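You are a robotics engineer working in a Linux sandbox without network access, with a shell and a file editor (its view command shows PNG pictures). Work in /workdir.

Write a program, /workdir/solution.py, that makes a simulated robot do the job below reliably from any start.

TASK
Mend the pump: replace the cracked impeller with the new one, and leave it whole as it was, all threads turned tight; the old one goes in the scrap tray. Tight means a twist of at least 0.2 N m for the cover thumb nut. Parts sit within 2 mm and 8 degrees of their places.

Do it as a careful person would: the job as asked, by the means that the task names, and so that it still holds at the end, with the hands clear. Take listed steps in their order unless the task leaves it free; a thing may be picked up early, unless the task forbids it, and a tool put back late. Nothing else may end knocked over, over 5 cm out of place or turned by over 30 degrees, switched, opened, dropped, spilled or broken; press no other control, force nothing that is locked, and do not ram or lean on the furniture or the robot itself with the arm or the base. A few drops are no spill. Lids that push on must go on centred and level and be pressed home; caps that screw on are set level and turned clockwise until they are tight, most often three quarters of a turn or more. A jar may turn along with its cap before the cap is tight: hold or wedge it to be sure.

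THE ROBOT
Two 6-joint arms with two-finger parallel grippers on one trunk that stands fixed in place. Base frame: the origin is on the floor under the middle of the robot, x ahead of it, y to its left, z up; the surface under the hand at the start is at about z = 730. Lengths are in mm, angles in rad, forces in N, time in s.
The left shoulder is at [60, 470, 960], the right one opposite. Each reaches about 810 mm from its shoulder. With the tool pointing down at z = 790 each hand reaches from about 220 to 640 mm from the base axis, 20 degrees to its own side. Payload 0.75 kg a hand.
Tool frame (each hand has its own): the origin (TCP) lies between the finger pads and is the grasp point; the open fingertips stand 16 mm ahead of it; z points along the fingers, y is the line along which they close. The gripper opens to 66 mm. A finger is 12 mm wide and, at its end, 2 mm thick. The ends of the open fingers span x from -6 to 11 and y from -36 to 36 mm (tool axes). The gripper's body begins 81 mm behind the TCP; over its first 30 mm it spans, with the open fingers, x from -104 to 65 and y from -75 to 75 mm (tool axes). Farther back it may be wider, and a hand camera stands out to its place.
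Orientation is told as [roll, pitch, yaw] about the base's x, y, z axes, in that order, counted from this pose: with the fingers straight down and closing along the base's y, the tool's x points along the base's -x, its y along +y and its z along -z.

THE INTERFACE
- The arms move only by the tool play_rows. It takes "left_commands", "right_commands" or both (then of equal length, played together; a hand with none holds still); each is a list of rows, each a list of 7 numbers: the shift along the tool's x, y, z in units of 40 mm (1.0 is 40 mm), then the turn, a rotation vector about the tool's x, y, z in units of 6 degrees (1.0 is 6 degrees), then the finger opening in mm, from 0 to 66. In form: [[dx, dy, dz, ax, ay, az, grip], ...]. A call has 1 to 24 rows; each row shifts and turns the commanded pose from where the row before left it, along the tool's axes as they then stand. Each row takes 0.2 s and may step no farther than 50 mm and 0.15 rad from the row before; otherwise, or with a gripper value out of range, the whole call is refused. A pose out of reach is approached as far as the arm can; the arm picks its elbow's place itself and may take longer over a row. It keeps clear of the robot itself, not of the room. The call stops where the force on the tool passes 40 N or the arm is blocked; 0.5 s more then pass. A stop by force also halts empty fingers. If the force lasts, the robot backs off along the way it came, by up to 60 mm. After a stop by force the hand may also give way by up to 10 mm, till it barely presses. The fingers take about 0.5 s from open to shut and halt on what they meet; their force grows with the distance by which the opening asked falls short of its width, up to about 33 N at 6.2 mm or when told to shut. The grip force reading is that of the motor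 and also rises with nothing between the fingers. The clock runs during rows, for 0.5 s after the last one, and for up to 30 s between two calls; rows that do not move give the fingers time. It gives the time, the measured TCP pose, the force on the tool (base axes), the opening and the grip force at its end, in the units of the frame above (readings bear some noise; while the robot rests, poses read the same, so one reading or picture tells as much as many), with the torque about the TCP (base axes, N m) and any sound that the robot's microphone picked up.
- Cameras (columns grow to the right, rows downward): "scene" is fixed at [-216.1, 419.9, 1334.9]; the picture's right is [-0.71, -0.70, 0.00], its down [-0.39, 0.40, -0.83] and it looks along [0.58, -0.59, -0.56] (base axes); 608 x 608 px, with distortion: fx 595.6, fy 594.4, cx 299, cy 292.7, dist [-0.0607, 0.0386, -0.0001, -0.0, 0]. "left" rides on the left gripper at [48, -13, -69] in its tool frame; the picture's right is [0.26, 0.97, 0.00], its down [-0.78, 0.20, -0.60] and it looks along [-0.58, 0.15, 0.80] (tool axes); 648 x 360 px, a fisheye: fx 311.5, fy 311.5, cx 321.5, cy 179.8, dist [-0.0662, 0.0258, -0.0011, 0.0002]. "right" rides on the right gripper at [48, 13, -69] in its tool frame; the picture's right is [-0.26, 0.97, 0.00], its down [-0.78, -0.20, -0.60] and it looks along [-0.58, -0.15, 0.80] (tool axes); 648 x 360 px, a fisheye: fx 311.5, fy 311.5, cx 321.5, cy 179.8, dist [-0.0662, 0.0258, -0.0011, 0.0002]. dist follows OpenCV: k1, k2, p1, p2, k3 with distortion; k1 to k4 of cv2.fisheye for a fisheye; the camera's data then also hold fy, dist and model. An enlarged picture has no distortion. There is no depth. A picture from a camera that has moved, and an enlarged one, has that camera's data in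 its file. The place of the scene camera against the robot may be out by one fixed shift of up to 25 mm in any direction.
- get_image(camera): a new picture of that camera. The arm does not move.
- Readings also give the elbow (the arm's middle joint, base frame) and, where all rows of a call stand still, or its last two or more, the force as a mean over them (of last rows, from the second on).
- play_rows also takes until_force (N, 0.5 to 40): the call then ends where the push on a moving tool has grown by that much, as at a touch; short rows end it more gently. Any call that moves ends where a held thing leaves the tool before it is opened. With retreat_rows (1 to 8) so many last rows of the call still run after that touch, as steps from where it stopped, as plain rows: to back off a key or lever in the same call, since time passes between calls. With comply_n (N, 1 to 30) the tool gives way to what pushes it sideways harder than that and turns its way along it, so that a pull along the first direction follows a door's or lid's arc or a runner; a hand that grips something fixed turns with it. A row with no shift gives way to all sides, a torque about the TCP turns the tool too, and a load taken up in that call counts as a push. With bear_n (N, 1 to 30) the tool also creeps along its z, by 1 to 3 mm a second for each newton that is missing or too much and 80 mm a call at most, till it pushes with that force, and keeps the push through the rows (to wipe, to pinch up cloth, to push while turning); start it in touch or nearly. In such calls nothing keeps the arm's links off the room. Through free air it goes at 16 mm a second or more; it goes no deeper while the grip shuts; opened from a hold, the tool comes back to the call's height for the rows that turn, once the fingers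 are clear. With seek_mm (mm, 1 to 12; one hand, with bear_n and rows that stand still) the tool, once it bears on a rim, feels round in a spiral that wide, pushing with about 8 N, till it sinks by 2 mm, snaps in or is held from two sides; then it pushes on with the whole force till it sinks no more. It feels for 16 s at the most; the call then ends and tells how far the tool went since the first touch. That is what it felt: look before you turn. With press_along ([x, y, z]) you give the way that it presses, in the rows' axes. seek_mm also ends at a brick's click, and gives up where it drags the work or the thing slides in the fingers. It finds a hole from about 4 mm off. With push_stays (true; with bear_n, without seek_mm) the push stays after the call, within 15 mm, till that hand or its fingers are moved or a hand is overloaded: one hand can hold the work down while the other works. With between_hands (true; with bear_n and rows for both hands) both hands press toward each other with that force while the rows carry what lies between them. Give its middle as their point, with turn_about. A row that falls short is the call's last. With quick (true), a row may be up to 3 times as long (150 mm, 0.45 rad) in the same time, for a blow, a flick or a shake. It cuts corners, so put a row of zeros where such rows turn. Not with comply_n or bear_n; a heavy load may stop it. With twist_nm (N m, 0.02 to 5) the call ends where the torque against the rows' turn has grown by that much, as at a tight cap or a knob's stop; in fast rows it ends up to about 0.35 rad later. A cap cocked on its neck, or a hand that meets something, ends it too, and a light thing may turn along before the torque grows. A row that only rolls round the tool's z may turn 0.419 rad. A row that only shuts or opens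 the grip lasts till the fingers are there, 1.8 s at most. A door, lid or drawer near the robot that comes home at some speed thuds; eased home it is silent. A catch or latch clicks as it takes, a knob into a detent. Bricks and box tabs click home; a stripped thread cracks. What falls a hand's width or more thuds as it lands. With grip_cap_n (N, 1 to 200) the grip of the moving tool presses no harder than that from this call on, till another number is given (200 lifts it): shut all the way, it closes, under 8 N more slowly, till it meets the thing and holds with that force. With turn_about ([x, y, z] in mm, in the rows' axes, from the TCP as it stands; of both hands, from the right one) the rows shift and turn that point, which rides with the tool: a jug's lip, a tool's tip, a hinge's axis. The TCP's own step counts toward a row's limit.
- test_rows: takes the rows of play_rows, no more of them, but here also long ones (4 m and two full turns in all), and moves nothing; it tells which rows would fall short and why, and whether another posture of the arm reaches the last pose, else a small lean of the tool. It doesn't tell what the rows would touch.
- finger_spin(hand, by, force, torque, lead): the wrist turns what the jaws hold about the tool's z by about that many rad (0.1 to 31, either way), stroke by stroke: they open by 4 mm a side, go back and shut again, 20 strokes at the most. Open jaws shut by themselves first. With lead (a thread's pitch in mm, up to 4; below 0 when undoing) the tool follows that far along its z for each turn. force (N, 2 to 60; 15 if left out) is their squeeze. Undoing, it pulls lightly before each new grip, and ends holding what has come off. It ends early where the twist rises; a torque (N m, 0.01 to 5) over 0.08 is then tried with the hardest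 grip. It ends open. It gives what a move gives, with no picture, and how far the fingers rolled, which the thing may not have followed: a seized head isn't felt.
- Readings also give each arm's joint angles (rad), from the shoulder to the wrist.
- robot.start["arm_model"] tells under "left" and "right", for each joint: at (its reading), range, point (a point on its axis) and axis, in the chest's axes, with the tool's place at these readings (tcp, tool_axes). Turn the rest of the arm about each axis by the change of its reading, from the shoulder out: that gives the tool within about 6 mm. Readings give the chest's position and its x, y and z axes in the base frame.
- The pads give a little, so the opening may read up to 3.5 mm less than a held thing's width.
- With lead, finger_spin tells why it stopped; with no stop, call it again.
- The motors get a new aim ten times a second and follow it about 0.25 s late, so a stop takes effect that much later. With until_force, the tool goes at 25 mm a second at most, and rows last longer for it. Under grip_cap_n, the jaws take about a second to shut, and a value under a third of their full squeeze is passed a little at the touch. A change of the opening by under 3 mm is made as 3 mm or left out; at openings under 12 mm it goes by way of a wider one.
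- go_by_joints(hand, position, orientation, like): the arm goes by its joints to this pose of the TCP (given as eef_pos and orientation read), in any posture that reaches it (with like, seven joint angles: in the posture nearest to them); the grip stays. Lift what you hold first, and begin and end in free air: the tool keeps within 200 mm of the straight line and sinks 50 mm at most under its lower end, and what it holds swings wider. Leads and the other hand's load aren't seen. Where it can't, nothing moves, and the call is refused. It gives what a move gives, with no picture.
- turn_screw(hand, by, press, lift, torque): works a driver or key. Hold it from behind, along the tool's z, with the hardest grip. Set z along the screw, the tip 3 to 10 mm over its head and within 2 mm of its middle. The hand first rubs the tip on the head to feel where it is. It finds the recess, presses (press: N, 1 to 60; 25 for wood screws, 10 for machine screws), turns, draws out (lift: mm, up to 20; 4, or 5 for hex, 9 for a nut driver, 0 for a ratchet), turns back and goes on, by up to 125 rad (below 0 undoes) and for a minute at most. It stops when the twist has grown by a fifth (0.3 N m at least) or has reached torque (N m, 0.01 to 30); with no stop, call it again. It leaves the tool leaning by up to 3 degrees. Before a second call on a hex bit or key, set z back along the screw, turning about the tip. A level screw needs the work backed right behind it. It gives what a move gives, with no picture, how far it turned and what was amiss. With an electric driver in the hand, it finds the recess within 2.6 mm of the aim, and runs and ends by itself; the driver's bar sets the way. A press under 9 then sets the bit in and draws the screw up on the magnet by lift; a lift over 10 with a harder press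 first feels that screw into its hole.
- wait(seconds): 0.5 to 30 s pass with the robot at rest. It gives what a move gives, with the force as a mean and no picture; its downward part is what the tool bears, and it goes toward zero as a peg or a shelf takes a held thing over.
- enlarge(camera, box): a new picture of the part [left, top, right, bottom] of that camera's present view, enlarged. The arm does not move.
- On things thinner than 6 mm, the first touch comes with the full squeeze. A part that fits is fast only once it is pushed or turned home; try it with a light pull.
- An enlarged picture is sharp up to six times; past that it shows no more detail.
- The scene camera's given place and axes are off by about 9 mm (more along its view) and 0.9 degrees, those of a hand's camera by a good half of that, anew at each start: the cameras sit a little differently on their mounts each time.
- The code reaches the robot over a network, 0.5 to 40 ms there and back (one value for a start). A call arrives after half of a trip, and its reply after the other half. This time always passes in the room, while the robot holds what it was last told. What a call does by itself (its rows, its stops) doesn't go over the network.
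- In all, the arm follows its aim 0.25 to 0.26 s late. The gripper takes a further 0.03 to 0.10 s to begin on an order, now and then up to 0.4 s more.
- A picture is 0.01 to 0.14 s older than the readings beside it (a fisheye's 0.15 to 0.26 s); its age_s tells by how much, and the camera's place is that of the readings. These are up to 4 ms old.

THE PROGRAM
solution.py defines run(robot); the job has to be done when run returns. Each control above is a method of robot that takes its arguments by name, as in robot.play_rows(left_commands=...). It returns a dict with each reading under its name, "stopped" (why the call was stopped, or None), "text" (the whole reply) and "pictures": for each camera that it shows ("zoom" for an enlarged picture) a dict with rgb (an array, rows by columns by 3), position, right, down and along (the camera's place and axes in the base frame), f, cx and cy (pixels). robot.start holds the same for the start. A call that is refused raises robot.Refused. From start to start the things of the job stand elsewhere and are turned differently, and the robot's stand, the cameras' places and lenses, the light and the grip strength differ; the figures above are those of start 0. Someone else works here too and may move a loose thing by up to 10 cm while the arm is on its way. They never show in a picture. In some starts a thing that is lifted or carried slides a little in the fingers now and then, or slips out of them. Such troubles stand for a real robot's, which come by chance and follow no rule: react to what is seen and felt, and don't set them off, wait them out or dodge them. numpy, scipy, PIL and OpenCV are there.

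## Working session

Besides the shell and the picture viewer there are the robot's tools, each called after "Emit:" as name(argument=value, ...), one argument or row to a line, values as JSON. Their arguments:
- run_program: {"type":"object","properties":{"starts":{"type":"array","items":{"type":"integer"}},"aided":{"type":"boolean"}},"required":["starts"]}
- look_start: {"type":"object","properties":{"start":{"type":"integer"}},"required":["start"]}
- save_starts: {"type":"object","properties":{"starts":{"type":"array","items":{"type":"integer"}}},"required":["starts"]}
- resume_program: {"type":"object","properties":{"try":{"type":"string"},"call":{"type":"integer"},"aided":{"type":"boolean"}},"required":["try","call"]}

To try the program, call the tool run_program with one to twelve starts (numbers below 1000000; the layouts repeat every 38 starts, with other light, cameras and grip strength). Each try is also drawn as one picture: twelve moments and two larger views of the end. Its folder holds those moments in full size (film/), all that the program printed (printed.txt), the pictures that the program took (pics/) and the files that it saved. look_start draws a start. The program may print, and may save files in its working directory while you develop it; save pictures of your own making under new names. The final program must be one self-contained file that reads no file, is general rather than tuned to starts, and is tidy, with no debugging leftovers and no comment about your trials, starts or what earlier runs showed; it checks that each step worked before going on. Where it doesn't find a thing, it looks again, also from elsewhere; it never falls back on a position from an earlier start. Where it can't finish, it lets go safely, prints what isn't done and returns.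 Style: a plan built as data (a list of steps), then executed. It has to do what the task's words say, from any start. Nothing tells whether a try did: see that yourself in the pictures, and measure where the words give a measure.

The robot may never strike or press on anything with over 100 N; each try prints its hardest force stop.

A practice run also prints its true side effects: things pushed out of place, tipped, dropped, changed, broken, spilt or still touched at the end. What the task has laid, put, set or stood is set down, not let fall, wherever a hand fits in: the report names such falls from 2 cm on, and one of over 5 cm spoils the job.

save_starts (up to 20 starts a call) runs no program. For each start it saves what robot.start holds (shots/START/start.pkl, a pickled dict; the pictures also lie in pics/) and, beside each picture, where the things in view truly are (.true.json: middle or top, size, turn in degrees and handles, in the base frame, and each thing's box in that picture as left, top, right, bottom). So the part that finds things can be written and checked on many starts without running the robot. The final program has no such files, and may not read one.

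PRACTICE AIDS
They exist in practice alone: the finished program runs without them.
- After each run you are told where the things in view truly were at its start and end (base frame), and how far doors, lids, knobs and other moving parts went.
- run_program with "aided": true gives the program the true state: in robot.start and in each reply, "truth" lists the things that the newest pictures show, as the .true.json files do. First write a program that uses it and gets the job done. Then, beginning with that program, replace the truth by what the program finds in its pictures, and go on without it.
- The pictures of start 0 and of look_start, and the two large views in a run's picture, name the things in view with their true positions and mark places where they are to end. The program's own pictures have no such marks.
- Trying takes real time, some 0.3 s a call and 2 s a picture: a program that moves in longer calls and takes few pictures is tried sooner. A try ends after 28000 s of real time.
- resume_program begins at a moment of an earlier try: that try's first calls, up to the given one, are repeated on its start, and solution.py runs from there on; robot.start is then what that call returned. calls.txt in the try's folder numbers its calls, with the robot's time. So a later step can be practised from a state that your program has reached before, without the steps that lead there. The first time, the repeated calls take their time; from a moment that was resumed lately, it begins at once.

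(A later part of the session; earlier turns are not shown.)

```bash
cd /workdir; ls; wc -l src/*; cat build.py; cat ed.py; cat src/a_geom.py src/b_shapes.py
```

```text
an1.py
an2.py
an3.py
ba.py
build.py
d_models_old.py
devtools.py
dv.py
ed.py
fit1.pkl
fit2.pkl
lib0.py
mont.py
o1.txt
o2.txt
pics
runs
shots
sim.py
solution.py
src
src_v0
src_v1
src_v2
start0
t1.py
t10.py
t11.py
t12.py
t13.py
t14.py
t15.py
t16.py
t17.py
t18.py
t19.py
t2.py
t20.py
t21.py
t22.py
t23.py
t24.py
t25.py
t3.py
t4.py
t5.py
t6.py
t7.py
t8.py
t9.py
tab.py
v
vis0.py
x1.py
x2.py
x3.py
x4.py
x_seek.py
z.pkl
   87 src/a_geom.py
   85 src/b_shapes.py
  208 src/c_pics.py
  158 src/d_models.py
  275 src/e_arm.py
  231 src/f_scene.py
  326 src/g_job.py
   46 src/h_plan.py
 1416 total
"""build.py final | dev [resume_folder call] [steps=N] [x=file]"""
import sys,glob,re
src='\n\n'.join(open(f).read().strip('\n')+'\n' for f in sorted(glob.glob('/workdir/src/[a-y]_*.py')))
a=sys.argv[1:]
if a[0]=='final':
    src=''.join(l for l in src.splitlines(True) if not l.rstrip().endswith('#D'))
else:
    opt=dict(x.split('=') for x in a if '=' in x); a=[x for x in a if '=' not in x]
    src+=open('/workdir/devtools.py').read()+f"\nRESUME={(a[1],int(a[2])) if len(a)>1 else None}\nSTEPS={opt.get('steps')}\n"
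    if 'x' in opt: src+=open(opt['x']).read()
compile(src,'solution.py','exec'); open('/workdir/solution.py','w').write(src); print(len(src.splitlines()),'lines')
def sub(path, old, new):
    path='/workdir/src/'+path; s=open(path).read(); assert s.count(old)==1, (s.count(old),old)
    open(path,'w').write(s.replace(old,new))
def between(path, a, b, new):
    path='/workdir/src/'+path; s=open(path).read(); assert s.count(a)==1,(s.count(a),a); i=s.index(a); j=s.index(b,i) if b else len(s)
    open(path,'w').write(s[:i]+new+s[j:])
import copy
from contextlib import suppress
from dataclasses import dataclass

import cv2
import numpy as np
from scipy.ndimage import gaussian_filter1d
from scipy.spatial import ConvexHull
from scipy.spatial.transform import Rotation

# ---------------------------------------------------------------- poses

UP = np.array([0.0, 0.0, 1.0])
FINGERS_DOWN = np.diag([-1.0, 1.0, -1.0])


def turn(vector):
    return Rotation.from_rotvec(vector).as_matrix()


def turn_of(matrix):
    return Rotation.from_matrix(matrix[:3, :3]).as_rotvec()


def frame(place=(0, 0, 0), axes=None):
    pose = np.eye(4)
    pose[:3, 3] = place
    if axes is not None:
        pose[:3, :3] = axes
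    return pose


def upright(place, yaw=0.0):
    return frame(place, turn(UP * yaw))


def nudge(six):
    """The pose that shifts by six[:3] and turns by six[3:]."""
    return frame(six[:3], turn(six[3:]))


def six_of(pose):
    return np.r_[pose[:3, 3], turn_of(pose)]


def inv(pose):
    return frame(-pose[:3, :3].T @ pose[:3, 3], pose[:3, :3].T)


def carry(pose, points):
    return np.asarray(points, float) @ pose[:3, :3].T + pose[:3, 3]


def raised(pose, height):
    return frame(UP * height) @ pose


def unit(v):
    return v / (np.linalg.norm(v, axis=-1, keepdims=True) + 1e-12)


def yaw_of(pose):
    return np.arctan2(pose[1, 0] - pose[0, 1], pose[0, 0] + pose[1, 1])


def tilt_of(pose):
    return np.arccos(np.clip(pose[2, 2], -1, 1))


def wrap(angle, period=2 * np.pi):
    return (angle + period / 2) % period - period / 2


def spread(mm, degrees):
    """Standard deviations of a pose, from one or three lengths and angles."""
    return np.r_[np.broadcast_to(mm, 3), np.radians(np.broadcast_to(degrees, 3))]


def pointing_down(place, yaw, lean=0.0):
    """A tool pose with the fingers down, or leaning forward about their closing line."""
    return frame(place, turn(UP * yaw) @ turn([0, -lean, 0]) @ FINGERS_DOWN)


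def wrist_of(tool):
    return tool[..., :3, 3] - 200 * tool[..., :3, 2]


# ---------------------------------------------------------------- shapes

# Steel looks grey, a mirror may look like anything, and shade is darker than what is round it.
GREY, BRASS, BLUE, RED, DARK, STEEL, MIRROR, SHADE = range(8)


def circle(radius, at=(0, 0), sides=32):
    angles = (np.arange(sides) + 0.5) * 2 * np.pi / sides
    return np.c_[np.cos(angles), np.sin(angles)] * radius + at


def hull(*outlines):
    points = np.vstack(outlines)
    return points[ConvexHull(points).vertices]


def oblong(half_x, half_y, radius):
    return hull(*[circle(radius, (sx * (half_x - radius), sy * (half_y - radius)), 12)
                  for sx in (-1, 1) for sy in (-1, 1)])


class Solid:
    """A convex solid between two outlines, with points sampled along its edges."""

    def __init__(self, colour, outline, low, high, top=None, pose=np.eye(4), sure=1.0, step=1.5, bore=None):
        """sure: the weight of its edges; bore: the radius and floor of a hole down the z axis."""
        count = len(outline)
        a = carry(pose, np.c_[outline, np.full(count, low)])
        b = carry(pose, np.c_[outline if top is None else top, np.full(count, high)])
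        a2, b2 = np.roll(a, -1, 0), np.roll(b, -1, 0)
        sides = unit(np.cross(a2 - a, b - a))
        lid = np.tile(pose[:3, 2], (count, 1))
        self.colour, self.bore = colour, bore
        self.normals = np.vstack([sides, lid[0], -lid[0]])
        self.offsets = np.sum(self.normals * np.vstack([a, b[0], a[0]]), 1)
        edges = zip(np.vstack([a, b, a]), np.vstack([a2, b2, b]), np.vstack([sides] * 3),
                    np.vstack([-lid, lid, np.roll(sides, 1, 0)]))
        samples = []
        for start, end, face1, face2 in edges:
            length = np.linalg.norm(end - start)
            n = max(1, round(length / step))
            for k in range(n):
                samples.append(np.r_[start + (end - start) * (k + 0.5) / n, (end - start) / length,
                                     face1, face2, sure * length / n / step])
        self.samples = np.array(samples)

    def cast(self, origin, rays):
        """The distance along each ray to this solid (infinite where it misses)."""
        slope = rays @ self.normals.T
        slope[np.abs(slope) < 1e-9] = 1e-9
        reach = (self.offsets - self.normals @ origin) / slope
        enter = np.where(slope < 0, reach, -np.inf).max(1)
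        leave = np.where(slope > 0, reach, np.inf).min(1)
        if self.bore:
            radius, floor = self.bore
            a, b, c = np.sum(rays[:, :2] ** 2, 1) + 1e-9, rays[:, :2] @ origin[:2], origin[:2] @ origin[:2]
            half = np.sqrt(np.maximum(b * b - a * (c - radius ** 2), 0)) / a
            beyond = np.minimum(half - b / a, (floor - origin[2]) / np.minimum(rays[:, 2], -1e-9))
            enter = np.where(np.abs(enter + b / a) < half, beyond, enter)
        return np.where((enter < leave) & (enter > 0), enter, np.inf)


def placed(solids, pose):
    """Copies of solids, moved (or squashed) by a matrix."""
    copies, back = [copy.copy(solid) for solid in solids], np.linalg.inv(pose)[:3, :3]
    for solid in copies:
        points, ways, face1, face2, sure = np.split(solid.samples, [3, 6, 9, 12], 1)
        solid.samples = np.c_[carry(pose, points), ways @ pose[:3, :3].T, unit(face1 @ back), unit(face2 @ back), sure]
        solid.normals = solid.normals @ back
        solid.offsets = solid.offsets + solid.normals @ pose[:3, 3]
    return copies


def cast(bodies, rays):
    """Distance to, and colour of, what rays from a camera meet among (solids, pose) pairs."""
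    distance, colour = np.full(len(rays), np.inf), np.full(len(rays), GREY)
    for solids, pose in bodies:
        origin, local = inv(pose)[:3, 3], rays @ pose[:3, :3]
        for solid in solids:
            hit = solid.cast(origin, local)
            colour[hit < distance] = solid.colour
            distance = np.minimum(distance, hit)
    return distance, colour
```

```bash
cd /workdir; cat src/c_pics.py src/d_models.py
```

```text
# ---------------------------------------------------------------- pictures


def ramp(x, low, high):
    return np.clip((x - low) / (high - low), 0, 1)


class Picture:
    """A white-balanced picture, its lens, and how much each pixel shows of each colour."""

    def __init__(self, data):
        self.pose = frame(data["position"], Rotation.from_matrix(
            np.c_[data["right"], data["down"], data["along"]]).as_matrix())
        self.focal = np.array([data["f"], data.get("fy", data["f"])])
        self.centre = np.array([data["cx"], data["cy"]]) - 0.5
        self.size = np.array(data["rgb"].shape[1::-1])
        self.slants = np.linspace(0, 1.35, 1400)
        k = data.get("dist", np.zeros(4))
        if data.get("model") == "fisheye":
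            self.radii = self.slants * np.polyval([k[3], k[2], k[1], k[0], 1], self.slants ** 2)
        else:
            self.radii = np.tan(self.slants) * np.polyval([k[1], k[0], 1], np.tan(self.slants) ** 2)
        self.rgb = self.balance(data["rgb"].astype(np.float32))
        r, g, b = np.moveaxis(cv2.GaussianBlur(self.rgb, (0, 0), 0.7), 2, 0)
        top = np.maximum(np.maximum(r, g), b)
        red = ramp((r - g) / (top + 0.1), 0.42, 0.58) * ramp((g - b) / (top + 0.1), 0.25, 0.12)
        brass = ramp((np.minimum(r, g) - b) / (top + 0.1), 0.12, 0.3) * (1 - red)
        blue = ramp((b - r) / (top + 0.1), 0.12, 0.3)
        plain = np.clip(1 - red - brass - blue, 0, 1)
        dark = plain * ramp(top, 0.42, 0.22)
        shade = ramp(top / (cv2.dilate(top, np.ones((19, 19))) + 0.01), 0.9, 0.5)
        self.colours = np.dstack([plain - dark, brass, blue, red, dark, plain - dark, plain - dark, shade])
        self.blurred = cv2.GaussianBlur(self.colours, (0, 0), 1.5)
        self.has_pump = self.has_load = False

    @staticmethod
    def balance(rgb):
        """Scale the channels so that the commonest near-grey, the bench, becomes 1."""
        pixels = cv2.blur(rgb, (5, 5))[::4, ::4].reshape(-1, 3) + 1
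        top = pixels.max(1)
        pixels = pixels[(top > 70) & (top < 250) & (pixels.min(1) > 0.68 * top)]
        if len(pixels) < 50:
            return rgb / 180
        tints = np.log(pixels[:, [0, 2]] / pixels[:, [1]])
        votes, red, blue = np.histogram2d(*tints.T, 40, [[-0.4, 0.4]] * 2)
        i, j = np.unravel_index(cv2.GaussianBlur(votes, (0, 0), 1.5).argmax(), votes.shape)
        near = np.linalg.norm(tints - [red[i] + 0.01, blue[j] + 0.01], axis=1) < 0.08
        return rgb / np.median(pixels[near], 0).astype(np.float32)

    def project(self, points):
        """Pixels of points given in the camera's frame."""
        aside = np.linalg.norm(points[..., :2], axis=-1, keepdims=True) + 1e-9
        radius = np.interp(np.arctan2(aside, points[..., 2:]), self.slants, self.radii)
        return points[..., :2] / aside * radius * self.focal + self.centre

    def rays(self, pixels):
        flat = (np.asarray(pixels, float) - self.centre) / self.focal
        radius = np.linalg.norm(flat, axis=-1, keepdims=True) + 1e-9
        slant = np.interp(radius, self.radii, self.slants)
        return np.concatenate([flat / radius * np.sin(slant), np.cos(slant)], -1)

    def shows(self, pixels, margin=3):
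        inside = np.all((pixels >= margin) & (pixels <= self.size - 1 - margin), -1)
        return inside & (np.linalg.norm((pixels - self.centre) / self.focal, axis=-1) < 1.02)

    @staticmethod
    def read(image, pixels):
        """Values of an image at a rows-by-columns grid of pixels."""
        pixels = pixels.astype(np.float32)
        return cv2.remap(image, pixels[..., 0], pixels[..., 1], cv2.INTER_LINEAR, None, cv2.BORDER_REPLICATE)


class Outline:
    """The edges of a body that a picture should show, with the colours on their two sides."""

    def __init__(self, picture, solids, pose, others=()):
        samples = np.vstack([solid.samples for solid in solids])
        points = carry(pose, samples[:, :3])
        sight = unit(points) @ pose[:3, :3]
        front1, front2 = (np.sum(samples[:, k:k + 3] * sight, 1) < 0 for k in (6, 9))
        crease = np.sum(samples[:, 6:9] * samples[:, 9:12], 1) < 0.8
        keep = ((front1 != front2) | (front1 & crease)) & (samples[:, 12] > 0)
        keep &= picture.shows(picture.project(points), -40)
        samples, points = samples[keep], points[keep]
        pixels = picture.project(points)
        along = picture.project(points + 0.1 * samples[:, 3:6] @ pose[:3, :3].T) - pixels
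        normals = unit(along) @ [[0, 1], [-1, 0]]
        bodies = [(solids, pose), *others]
        open_view = cast(bodies, unit(points))[0] > np.linalg.norm(points, axis=1) - 0.4
        inner, outer = (cast(bodies, picture.rays(pixels + side * normals))[1] for side in (-1.5, 1.5))
        keep = open_view & (inner != outer)
        self.points, self.pixels, self.normals = samples[keep, :3], pixels[keep], normals[keep]
        self.inner, self.outer = inner[keep], outer[keep]
        self.weights = np.minimum(np.linalg.norm(along[keep], axis=1) * 5, 1) * samples[keep, 12]

    def evidence(self, picture, pixels, reach):
        """How well each place across each edge looks like that edge."""
        offsets = np.arange(-reach - 4, reach + 4.1, 0.5)
        lines = pixels[:, None] + offsets[:, None] * self.normals[:, None]
        aside = self.normals[:, None] @ [[0, 1], [-1, 0]]
        profile = sum(picture.read(picture.rgb, lines + k * aside) for k in (-1, 0, 1)) / 3
        slope = np.linalg.norm(gaussian_filter1d(profile, 1.6, 1, order=1), axis=2)
        colours, rows = picture.read(picture.colours, lines), np.arange(len(pixels))
        contrast = colours[rows, :, self.inner] - colours[rows, :, self.outer]
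        contrast = gaussian_filter1d(contrast, 1.5, 1)
        match = np.clip((contrast[:, :-8] - contrast[:, 8:])[:, 4:-4] / 1.2, 0, 1)
        low, high = np.minimum(self.inner, self.outer), np.maximum(self.inner, self.outer)
        vague = (high == MIRROR) | ((high == STEEL) & (low == GREY))
        match[vague] = 0.5 + match[vague] / 2
        return offsets[8:-8], slope[:, 8:-8], match * picture.shows(lines[:, 8:-8])

    def find(self, picture, pixels, reach):
        """The offset across each edge at which the picture shows it, and how clearly."""
        offsets, slope, match = self.evidence(picture, pixels, reach)
        left, mid, right = slope[:, :-2], slope[:, 1:-1], slope[:, 2:]
        clear = np.sqrt(np.minimum(mid / 0.08, 1)) * match[:, 1:-1] * ((mid >= left) & (mid > right))
        best = (clear * mid ** 0.3 * np.exp(-0.7 * (offsets[1:-1] / reach) ** 2)).argmax(1)
        left, mid, right, clear = (a[np.arange(len(best)), best] for a in (left, mid, right, clear))
        return offsets[1:-1][best] + 0.25 * np.clip((right - left) / (2 * mid - left - right + 1e-9), -1, 1), clear


def slid(picture, solids, pose, others=(), radius=60):
    """How well a body's colours can be laid on the picture's by swinging it about the camera, and that pose."""
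    edges = Outline(picture, solids, pose, others)
    shown = picture.shows(edges.pixels)
    if not shown.any():
        return 0.0, pose
    steps = np.arange(-radius, radius + 1, 2.0)
    shifts = np.stack(np.meshgrid(steps, steps), -1).reshape(-1, 2)
    rows, score = np.arange(len(edges.pixels)), 0
    for side in (-1, 1):
        pixels = (edges.pixels + side * 3 * edges.normals)[:, None] + shifts
        seen = picture.read(picture.blurred, pixels)
        score = score - side * (seen[rows, :, edges.inner] - seen[rows, :, edges.outer]) * picture.shows(pixels)
    score = edges.weights @ np.clip(score, 0, 2) / (edges.weights.sum() + 20)
    middle = edges.pixels[shown].mean(0)
    swing = np.cross(picture.rays(middle), picture.rays(middle + shifts[score.argmax()]))
    return score.max(), frame(axes=turn(swing)) @ pose


def plan_view(picture, camera, places, height, colour):
    """How much of a colour the picture shows at a grid of places on a level, and where it shows them at all."""
    pixels = picture.project(carry(inv(camera), places + UP * height))
    shown = picture.shows(pixels).astype(np.float32)
    return picture.read(np.ascontiguousarray(picture.colours[..., colour]), pixels) * shown, shown


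def likely_places(picture, camera, marks, middle, half, count=4):
    """Places round a middle, the likeliest first, where rings of colour lie as a thing's marks say."""
    x, y = (np.arange(-h, h + 1, 2.0) for h in half)
    places = np.stack(np.meshgrid(x, y, [0.0], indexing="ij"), -1)[:, :, 0] + middle
    fault = 0
    for colour, height, inner, outer, least, most in marks:
        layer, shown = plan_view(picture, camera, places, height, colour)
        steps = np.arange(-(outer // 2), outer // 2 + 1) * 2
        radii = np.hypot(*np.meshgrid(steps, steps))
        ring = np.float32((radii >= inner) & (radii <= outer))
        layer, shown = (cv2.filter2D(image, -1, ring / ring.sum()) for image in (layer, shown))
        share = layer / (shown + 1e-3)
        fault = fault + np.maximum(least - share, 0) + np.maximum(share - most, 0) + np.maximum(0.5 - shown, 0)
    size, found = marks[0][3], []
    score = cv2.GaussianBlur(np.exp(-6 * fault), (0, 0), size / 8 + 0.3)
    while len(found) < count and score.max() > 0.08:
        found.append(places[np.unravel_index(score.argmax(), score.shape)])
        score[np.linalg.norm(places - found[-1], axis=2) < size + 15] = 0
    return found


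class Fit:
    """The pose of a body in a camera's frame that best lays its edges on the picture's."""

    def __init__(self, picture, solids, guess, doubt, others=(), about=np.eye(4), reaches=(8, 5, 3, 2), start=None):
        """doubt: how far the guess may be out, along the axes of the frame about (body's frame)."""
        self.pose, self.support, self.seen = guess if start is None else start, 0.0, 0.0
        prior = self.information = np.linalg.inv(doubt if doubt.ndim == 2 else np.diag(doubt ** 2))
        six = six_of(inv(guess @ about) @ self.pose @ about)

        def moved(change):
            return guess @ about @ nudge(change) @ inv(about)

        for reach in reaches:
            edges = self.edges = Outline(picture, solids, self.pose, others)
            if len(edges.points) < 5:
                break
            offsets, clear = edges.find(picture, edges.pixels, reach)
            targets = np.sum(edges.pixels * edges.normals, 1) + offsets

            def across(change):
                return np.sum(picture.project(carry(moved(change), edges.points)) * edges.normals, 1)

            now = across(six)
            slopes = np.stack([(across(six + step) - now) / step.sum() for step in np.diag(spread(0.01, 0.01))], 1)
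            change = np.zeros(6)
            for scale in np.geomspace(reach, max(reach / 5, 0.6), 8):
                misses = targets - now - slopes @ change
                weights = edges.weights * clear / (1 + (misses / scale) ** 2) ** 2 / max(scale, 1.5) ** 2
                self.information = prior + slopes.T @ (weights[:, None] * slopes)
                change = np.linalg.solve(self.information, slopes.T @ (weights * (targets - now)) - prior @ six)
            six = six + change
            self.pose = moved(six)
            self.misses, self.clear = misses, clear
            self.seen = np.sum(edges.weights * picture.shows(edges.pixels))
            self.support = np.sum(edges.weights * (clear > 0.25) * (np.abs(misses) < 1.2)) / max(self.seen, 1)
        self.doubt = np.linalg.inv(self.information)
        self.good = self.support > 0.45 and self.seen > 30
        self.sure = self.support > 0.58 and self.seen > 55


# ---------------------------------------------------------------- the parts

BENCH = 730.0
STUD_Y = 54.0
SHAFT_Z = 52.0
FLANGE_Z = 80.0
LOZENGE = hull(circle(38, sides=64), circle(11, (0, STUD_Y)), circle(11, (0, -STUD_Y)))


def spot(colour, radius, height, at=(0, 0), **options):
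    """A flat disc, such as a hole seen from above."""
    return Solid(colour, circle(radius, at, 48 if radius > 10 else 16), height - 0.01, height, **options)


def make_pump():
    bore = (30, SHAFT_Z - 0.5)
    solids = [Solid(BLUE, oblong(55.7, 71, 2.5), 0, 3.3),
              Solid(BLUE, circle(24), 3, 45, sure=0),
              Solid(BRASS, circle(37.9, sides=48), 45, 72, sure=0.5, bore=bore),
              Solid(BRASS, LOZENGE, 70.4, FLANGE_Z, bore=bore),
              spot(SHADE, 34.8, FLANGE_Z + 0.02, bore=bore), spot(BRASS, 33.3, FLANGE_Z + 0.04, bore=bore)]
    for side in (-1, 1):
        port = frame((0, 0, 60.5), turn([0, side * np.pi / 2, 0]))
        solids += [Solid(BRASS, circle(9.1, sides=16), 30, 65.3, pose=port, sure=0.3),
                   Solid(STEEL, circle(3, (0, side * STUD_Y), 12), FLANGE_Z, 95, sure=0.5, step=0.7),
                   Solid(STEEL, circle(8.5, (side * 41.4, 56.5), 20), 3, 7.7),
                   Solid(STEEL, circle(8.5, (side * 41.4, -56.5), 20), 3, 7.7)]
    return solids


def make_cover():
    return [Solid(BRASS, LOZENGE, 0, 5), Solid(BRASS, circle(15), 5, 20.5),
            *[spot(MIRROR, 3.7, 5.02, (0, side * STUD_Y), step=0.7) for side in (-1, 1)]]


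def make_nut():
    return [Solid(MIRROR, circle(13), 4.7, 14, step=1), Solid(MIRROR, circle(6, sides=8), 0, 4.7, sure=0),
            spot(SHADE, 3.2, 14.02, step=0.5)]


def make_impeller(colour):
    solids = [Solid(colour, circle(11.5), 0, 27.5), Solid(BRASS, circle(9), 27.5, 42.7, step=1),
              Solid(BRASS, circle(9), 42.7, 44, circle(7.6), step=1)]
    blade = np.array([[10, -2.7], [26, -1.6], [26, 1.6], [10, 2.7]])
    for k in range(6):
        pose = upright((0, 0, 0), (k + 0.5) * np.pi / 3)
        solids += [Solid(colour, outline, 0, 27.5, pose=pose) for outline in (blade, circle(2.5, (26.5, 0), 10))]
    return solids


def make_tray():
    return [Solid(RED, oblong(57.5, 47.5, 6), 0, 22, oblong(60, 50, 6))]


def make_fingers(opening):
    fingers = []
    for side in (-1, 1):
        def section(back, front, inner, outer):
            low, high = np.sort(side * (opening / 2 + np.array([inner, outer])))
            return np.array([[back, low], [front, low], [front, high], [back, high]])

        knuckle = section(-11.9, 15, 2.8, 14.6)
        tip = Solid(DARK, knuckle, -15, 16, section(-1.25, 8.75, 0, 1.5), step=0.7)
        tip.samples[tip.samples[:, 2] < -10, 12] = 0
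        fingers += [tip, Solid(DARK, section(-20, 22, 4, 32), -50, -15, knuckle, sure=0, step=50),
                    Solid(DARK, section(-22, 26, 8, 44), -81, -50, section(-20, 22, 4, 32), sure=0, step=50)]
    return fingers


@dataclass(eq=False)
class Seat:
    place: tuple            # of the part's foot, in the pump's frame
    entry: float            # how far above that the part first meets its guide
    rest: float             # how far above that it comes to rest, before any screwing
    period: float           # the turn after which the part fits the same


@dataclass(eq=False)
class Thing:
    name: str
    solids: list
    marks: list             # rings that give it away: colour, height, inner and outer radius, least and most share
    bulk: list              # rounded boxes that it fills: half length, half width, corner radius, height
    period: float           # the turn after which it looks the same, or 0 if it is round
    width: float = 0.0      # of what the fingers take it by
    waist: float = 0.0      # the height at which they take it
    pad: tuple = (2.5, 0, 11)   # the point of the tool that goes there
    grip_force: float = 200.0
    soft: bool = False
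    seat: Seat = None       # where it belongs in the pump
    seated: bool = False
    lost: bool = True       # whether pose is only where to begin looking
    pose: np.ndarray = None
    undone: float = 0.0     # how far a nut is turned back from tight

    def __str__(self):
        return self.name

    @property
    def points(self):
        points = np.vstack([solid.samples[:, :3] for solid in self.solids])
        return points[::len(points) // 60]

    def hold(self, yaw, lean):
        """Its pose in the frame of a tool that takes it."""
        return frame(self.pad) @ inv(pointing_down(UP * self.waist, yaw, lean))


def impeller(name, colour, grip_force):
    marks = [(BRASS, 44, 0, 6, 0.6, 1), (colour, 20, 13, 28, 0.35, 1), (colour, 14, 42, 50, 0, 0.25),
             (BRASS, 44, 20, 36, 0, 0.15)]
    return Thing(name, make_impeller(colour), marks, [(29, 29, 29, 28), (9, 9, 9, 44)], np.pi / 3, 18, 36,
                 grip_force=grip_force, soft=True, seat=Seat((0, 0, SHAFT_Z), 28, 0, np.pi / 3))


def thumb_nut(name, side):
    marks = [(SHADE, 14, 0, 2, 0.6, 1), (SHADE, 14, 6, 10, 0, 0.15), (GREY, 14, 6, 10, 0.4, 1)]
    return Thing(name, make_nut(), marks, [(13, 13, 13, 14)], 0, 26, 7.5, (0.4, 0, 11),
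                 seat=Seat((0, side * STUD_Y, FLANGE_Z + 5), 11, 6, np.pi / 6))


def pump_cover():
    marks = [(BRASS, 5, 0, 34, 0.85, 1), (BRASS, 5, 72, 84, 0, 0.1), (BLUE, 3, 0, 60, 0, 0.1)]
    bulk = [(38, 38, 38, 5), (22, 65, 22, 5), (15, 15, 15, 21)]
    return Thing("cover", make_cover(), marks, bulk, np.pi, 30, 13, seat=Seat((0, 0, FLANGE_Z), 16, 0, 2 * np.pi))


def pump_body():
    marks = [(BRASS, 83, 0, 34, 0.85, 1), (BLUE, 3, 0, 60, 0.15, 1), (BRASS, 70, 80, 96, 0, 0.05)]
    bulk = [(56, 71, 3, 8), (66, 10, 1, 70), (38, 38, 38, 101), (22, 67, 22, 101)]
    return Thing("pump", make_pump(), marks, bulk, np.pi)


def scrap_tray():
    marks = [(RED, 10, 0, 42, 0.7, 1), (RED, 12, 88, 100, 0, 0.05)]
    return Thing("scrap tray", make_tray(), marks, [(60, 50, 6, 22)], np.pi)


def gap(points, pose, bulk):
    """The least distance from points (along their last axis but one) to the rounded boxes of a bulk."""
    x, y, z = np.moveaxis(carry(inv(pose), points), -1, 0)
    gaps = []
    for half_x, half_y, radius, height in bulk:
        dx, dy = np.abs(x) - half_x + radius, np.abs(y) - half_y + radius
        aside = np.hypot(np.maximum(dx, 0), np.maximum(dy, 0)) + np.minimum(np.maximum(dx, dy), 0) - radius
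        gaps.append(np.maximum(aside, z - height).min(-1))
    return np.min(gaps, 0)


def hand_points(opening):
    """Points that outline a hand, in its tool frame."""
    z = np.linspace(16, -81, 11)
    back, front, out = (np.interp(-z, [-16, 15, 45, 81], values)
                        for values in ([-1, -12, -20, -30], [9, 15, 22, 30], [1.5, 15, 33, 44]))
    half = [np.c_[x, opening / 2 + out * share, z] for x in (back, front) for share in (1, 0.3)]
    half.append([(30, 75, -81), (-30, 75, -81), (45, 30, -56), (72, 30, -60), (72, 0, -60), (-65, 25, -95),
                 (-104, 25, -95)])
    return np.vstack([*half, np.vstack(half) * (1, -1, 1)])
```

```bash
cd /workdir; cat src/e_arm.py
```

```text
# ---------------------------------------------------------------- the arms

MOVING_JOINTS = [0, 1, 3, 4, 5, 6]
SHOULDER = 1
LAGS = np.array([[-4, -35, -5, -3, -4, -3], [4, 10, 11, 3, 3, 3]]) / 1000   # by joint, turning either way
FULL_STRETCH = 594.0
FULL_ROLL = 2.8
NEGLIGIBLE = np.array([0.6, 1.5, 1.5, 1.5, 1.5, 3]) / 1000


class Trouble(Exception):
    """A step didn't work."""


class Moved(Trouble):
    """A thing has turned up in another place."""


class Arm:
    """One arm: its kinematics, what its camera has shown of their errors, and its moves."""

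    def __init__(self, robot, name):
        self.robot, self.name = robot, name
        model, chest = robot.start["arm_model"][name], np.array(robot.start["chest position"])
        self.rest = np.array(model["at"])[MOVING_JOINTS]
        self.pivots = np.array(model["point"])[MOVING_JOINTS] + chest
        self.axes = unit(np.array(model["axis"])[MOVING_JOINTS])
        self.tool = frame(model["tcp"] + chest, Rotation.from_matrix(np.transpose(model["tool_axes"])).as_matrix())
        self.lags, self.grip, self.held, self.hold = LAGS.copy(), 66.0, None, None
        self.note(robot.start)
        self.command = self.seen_from = self.reading
        self.mount = inv(self.reading) @ Picture(robot.start["pictures"][name]).pose
        self.errors = np.zeros(18)
        self.doubt = np.diag(np.r_[np.radians([0.4, 0.7, 0.7, 2, 2, 3]), spread(7, 0.4), spread(0.5, 0.3)] ** 2)

    def note(self, reply):
        self.reply = reply
        axes = Rotation.from_euler("xyz", reply[self.name + "_orientation"]).as_matrix() @ FINGERS_DOWN
        self.reading = frame(reply[self.name + "_eef_pos"], axes)
        self.joints = self.solve(self.reading, np.array(reply[self.name + "_joint angles"])[MOVING_JOINTS])
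        self.opening = reply[self.name + "_opening"]
        self.twist = -axes[:, 2] @ reply[self.name + "_moment"]
        self.pinch = reply[self.name + "_finger_force"]
        return reply

    def forward(self, joints):
        """The tool's pose at these joint angles, and its Jacobian."""
        pose, axes, pivots = np.eye(4), [], []
        for axis, pivot, turned in zip(self.axes, self.pivots, turn(self.axes * (joints - self.rest)[:, None])):
            axes.append(pose[:3, :3] @ axis)
            pivots.append(carry(pose, pivot))
            pose = pose @ frame(pivot - turned @ pivot, turned)
        pose = pose @ self.tool
        return pose, np.c_[np.cross(axes, pose[:3, 3] - pivots), axes].T

    def solve(self, goal, joints):
        for _ in range(40):
            pose, jacobian = self.forward(joints)
            step = np.linalg.solve(jacobian, np.r_[goal[:3, 3] - pose[:3, 3], turn_of(goal @ inv(pose))])
            joints = joints + step * min(1, 0.3 / (np.abs(step).max() + 1e-12))
            joints[2] = max(joints[2], 0.2)
            if np.abs(step).max() < 1e-6:
                break
        return joints

    def true_pose(self, joints, errors=None):
        """Where the tool really is: errors are joint offsets, a shift of the base, and a local rest."""
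        errors = self.errors if errors is None else errors
        return nudge(errors[6:12]) @ self.forward(joints + errors[:6])[0] @ nudge(errors[12:])

    def true_joints(self, goal, near=None):
        if near is None:
            hand = np.sign(self.axes[0, 2])
            near = np.array([hand * self.azimuth(wrist_of(goal)), 0.5, 1.2, 0, 1.4, -hand * self.roll(goal)])
        return self.solve(inv(self.base) @ goal @ inv(nudge(self.errors[12:])), near + self.errors[:6]) - self.errors[:6]

    @property
    def base(self):
        return nudge(self.errors[6:12])

    @property
    def pose(self):
        return self.true_pose(self.joints)

    @property
    def camera(self):
        return self.pose @ self.mount

    @property
    def lag(self):
        """How far each joint's command lies beyond the joint."""
        return self.solve(self.command, self.joints) - self.joints

    @property
    def shoulder(self):
        return carry(self.base, self.pivots[SHOULDER])

    def azimuth(self, place):
        away = place - self.shoulder
        return np.arctan2(away[..., 1], away[..., 0])

    def stretch(self, tool):
        """How far the wrist has to be from the shoulder."""
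        return np.linalg.norm(wrist_of(tool) - self.shoulder, axis=-1)

    def roll(self, tool):
        """How far the hand is turned from looking straight away from the shoulder."""
        return wrap(np.arctan2(-tool[..., 0, 1], tool[..., 1, 1]) - self.azimuth(wrist_of(tool)))

    def reaches(self, tool):
        return (self.stretch(tool) <= FULL_STRETCH) & (np.abs(self.roll(tool)) <= FULL_ROLL + 0.01)

    def eased(self, tool):
        """The pose, drawn in toward the shoulder as far as the arm needs."""
        away = wrist_of(tool) - self.shoulder
        excess = np.hypot(*away[:2]) - np.sqrt((FULL_STRETCH - 4) ** 2 - away[2] ** 2)
        return frame(-max(excess, 0) * unit(away * (1, 1, 0))) @ tool

    # ---- seeing

    def look(self):
        """A picture, once the arm has come to rest. The local part of its errors fades with travel."""
        self.note(self.robot.wait(seconds=0.5))
        gone = six_of(inv(self.seen_from) @ self.reading)
        kept = np.exp(-(np.linalg.norm(gone[:3]) + 100 * np.linalg.norm(gone[3:]) + 10) / 150)
        fade = np.r_[np.ones(12), np.full(6, kept)]
        self.seen_from, self.errors = self.reading, self.errors * fade
        fresh = np.r_[np.zeros(12), spread(0.7, 0.25) ** 2] * (1 - fade ** 2)
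        self.doubt = self.doubt * np.outer(fade, fade) + np.diag(fresh)
        return Picture(self.robot.get_image(camera=self.name)["pictures"][self.name])

    def fingers(self):
        """The fingers as a body in the camera's frame."""
        return make_fingers(self.opening), inv(self.mount)

    def load(self):
        """The held thing as a body in the camera's frame; a soft one is squashed along the closing line."""
        share = min((self.opening + 0.5 + self.pinch / 28) / self.held.width, 1) if self.held.soft else 1
        squash = inv(self.hold) @ np.diag([1, share, 1, 1]) @ self.hold
        return placed(self.held.solids, squash), inv(self.mount) @ self.hold

    def find_mount(self, picture):
        """Place the camera on the hand by the fingers in its picture."""
        solids, guess = self.fingers()
        shifts = [(x, y, z) for x, y in ((0, 0), (-5, -5), (-5, 5), (5, -5), (5, 5)) for z in (-14, 0, 14)]
        fit = max((Fit(picture, solids, guess, spread(6, 0.4), (), inv(guess), (30, 20, 10, 5, 3, 2), frame(shift) @ guess)
                   for shift in shifts), key=lambda fit: fit.support)
        say('mount', self.name, fit.support, inv(fit.pose)[:3, 3])  #D
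        if fit.support > 0.68:
            self.mount = inv(fit.pose)
        return fit.support > 0.68

    def sight(self, picture, solids, pose, others, play=np.zeros(6), start=None):
        """Fit a body that has this much play about a pose; also give the errors and doubt that would follow."""
        guess = inv(self.camera) @ pose
        slopes = np.stack([six_of(inv(self.true_pose(self.joints, self.errors + step) @ self.mount @ guess) @ pose)
                           for step in np.eye(18) * 1e-4], 1) / 1e-4
        doubt = slopes @ self.doubt @ slopes.T + np.diag(play ** 2)
        if start is None and np.trace(doubt[:3, :3]) > 4 ** 2:
            start = slid(picture, solids, guess, others, 50)[1]
        fit = Fit(picture, solids, guess, doubt, others, start=start,
                  reaches=(8, 5, 3, 2) if start is None else (14, 10, 8, 5, 3, 2))
        gain = self.doubt @ slopes.T @ np.linalg.inv(doubt)
        fit.lesson = (self.errors + gain @ six_of(inv(guess) @ fit.pose),
                      self.doubt - gain @ (doubt - fit.doubt) @ gain.T)
        return fit

    def learn(self, fit):
        """Correct the arm's errors by a sighting, and tell where the body is."""
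        self.errors, self.doubt = fit.lesson
        return self.camera @ fit.pose

    # ---- moving

    def play(self, poses, grips=None, **options):
        """Command these poses, a row each; tell whether they ran to their end or met the twist asked."""
        for k in range(0, len(poses), 24):
            rows = []
            for n, pose in enumerate(poses[k:k + 24], k):
                step = six_of(inv(self.command) @ pose)
                self.command, self.grip = pose, float(grips[n]) if grips else self.grip
                rows.append([*np.round(step / spread(40, 6), 6).tolist(), self.grip])
            reply = self.note(self.robot.play_rows(**{self.name + "_commands": rows}, **options))
            if reply["stopped"] or "out of reach" in reply["text"]:
                say('STOP', reply["stopped"] or reply["text"][-420:-150])  #D
                self.command = self.reading
                if "twist_nm" in options and "torque" in (reply["stopped"] or ""):
                    return False
                raise Trouble(reply["stopped"] or "a pose is out of reach")
        return True

    def line(self, start, end, stride=40):
        """Poses on a straight way between two sets of joint angles."""
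        a, b = self.forward(start)[0], self.forward(end)[0]
        count = int(max(np.linalg.norm(b[:3, 3] - a[:3, 3]) / stride, np.linalg.norm(turn_of(inv(a) @ b)) / 0.14)) + 1
        while True:
            poses = [frame(a[:3, 3] + (b[:3, 3] - a[:3, 3]) * k, self.forward(start + (end - start) * k)[0][:3, :3])
                     for k in np.linspace(0, 1, count + 1)]
            if all(np.linalg.norm(turn_of(inv(p) @ q)) < 0.145 for p, q in zip(poses, poses[1:])):
                return poses[1:]
            count += 1

    def shift(self, change, stride=40, eager=1.0, free=True, **options):
        """Change the joints by so much along a straight line, first taking up their friction."""
        before, lag, ways = self.joints, self.lag, (change > 0).astype(int)
        short = self.lags[ways, range(6)] - lag
        taut = before + lag + eager * short * (short * change > 0 if eager < 1 else change != 0)
        poses = self.line(before + lag, taut) + self.line(taut, taut + change, stride)
        self.play(poses + poses[-1:], **options)
        if free:
            surprise = (self.lag - self.lags[ways, range(6)]) * ((self.joints - before) * np.sign(change) > 0.004)
            self.lags += 0.45 * np.clip(surprise, -0.02, 0.02)
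            self.lags[ways, range(6)] += 0.2 * np.clip(surprise, -0.02, 0.02)
            self.lags = np.clip(self.lags, LAGS - 0.06, LAGS + 0.06)

    def step(self, goal, **options):
        if self.stretch(goal) > FULL_STRETCH + 7:
            raise Trouble("a pose is out of reach")
        change = self.true_joints(goal) - self.joints
        self.shift(np.where(np.abs(change) < NEGLIGIBLE, 0, change), **options)

    def miss(self, goal, point):
        """How far a point of the tool, and the tool's turn, are from the goal's."""
        return np.r_[carry(goal, point) - carry(self.pose, point), turn_of(goal @ inv(self.pose))]

    def settle(self, goal, within, point=(0, 0, 12), short=0.0):
        """Trim the pose, by the joints that follow best, till it is within these bounds of the goal.

        With short, it stays so far above the goal, on the arc along which the shoulder alone would sink it.
        """
        for count in range(7):
            miss, jacobian = self.miss(goal, point), self.forward(self.joints)[1]
            jacobian[:3] += np.cross(jacobian[3:].T, self.pose[:3, :3] @ point).T
            if short:
                arc = jacobian[:, SHOULDER] / jacobian[2, SHOULDER] * (1, 1, 0, 1, 1, 1)
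                miss, jacobian = miss - arc * miss[2] + np.r_[UP * short, 0, 0, 0], jacobian - np.outer(arc, jacobian[2])
            if np.all(np.abs(miss) < within) or count == 6:
                say('   settled', count, miss[:3], np.degrees(miss[3:]))  #D
                return
            for joints in ([0, 2, 3, 4, 5], [0, 1, 2, 3, 4, 5]):
                change, part = np.zeros(6), jacobian[:, joints] / within[:, None]
                change[joints] = np.linalg.solve(part.T @ part + 200 * np.eye(len(joints)), part.T @ (miss / within))
                if np.all(np.abs(miss - jacobian @ change) < 0.6 * within):
                    break
            self.shift(np.where(np.abs(change) < NEGLIGIBLE / 2, 0, 0.8 * change), eager=0.6)

    def sink(self, depth):
        """Go down by the shoulder alone; friction keeps the other joints as they were trimmed."""
        self.shift(-depth / self.forward(self.joints)[1][2, SHOULDER] * np.eye(6)[SHOULDER], stride=2, free=False)

    def squeeze(self, opening, **options):
        """Take the tension out of the joints, then move the fingers."""
        poses = self.line(self.joints + self.lag, self.joints + self.lags.mean(0))
        return self.play(poses + poses[-1:], [self.grip] * len(poses) + [opening], **options)

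    @property
    def empty(self):
        return self.opening < 4

    def swing(self, centre, angle, **options):
        """Turn the hand about the upright through a point."""
        if self.pose[2, 2] < -np.cos(0.06):
            count = int(abs(angle) / 0.41) + 1
            return self.play([self.command @ upright((0, 0, 0), -angle * (k + 1) / count) for k in range(count)],
                             **options)
        count = int(abs(angle) / 0.13) + 1
        joints, lag, poses = self.joints, self.lag, []
        for k in range(count):
            goal = upright(centre, angle * (k + 1) / count) @ frame(-centre) @ self.pose
            change = self.true_joints(goal, joints) - joints
            joints, lag = joints + change, np.clip(lag + 3 * change, *self.lags)
            poses.append(self.forward(joints + lag)[0])
        return self.play(poses, **options)
```

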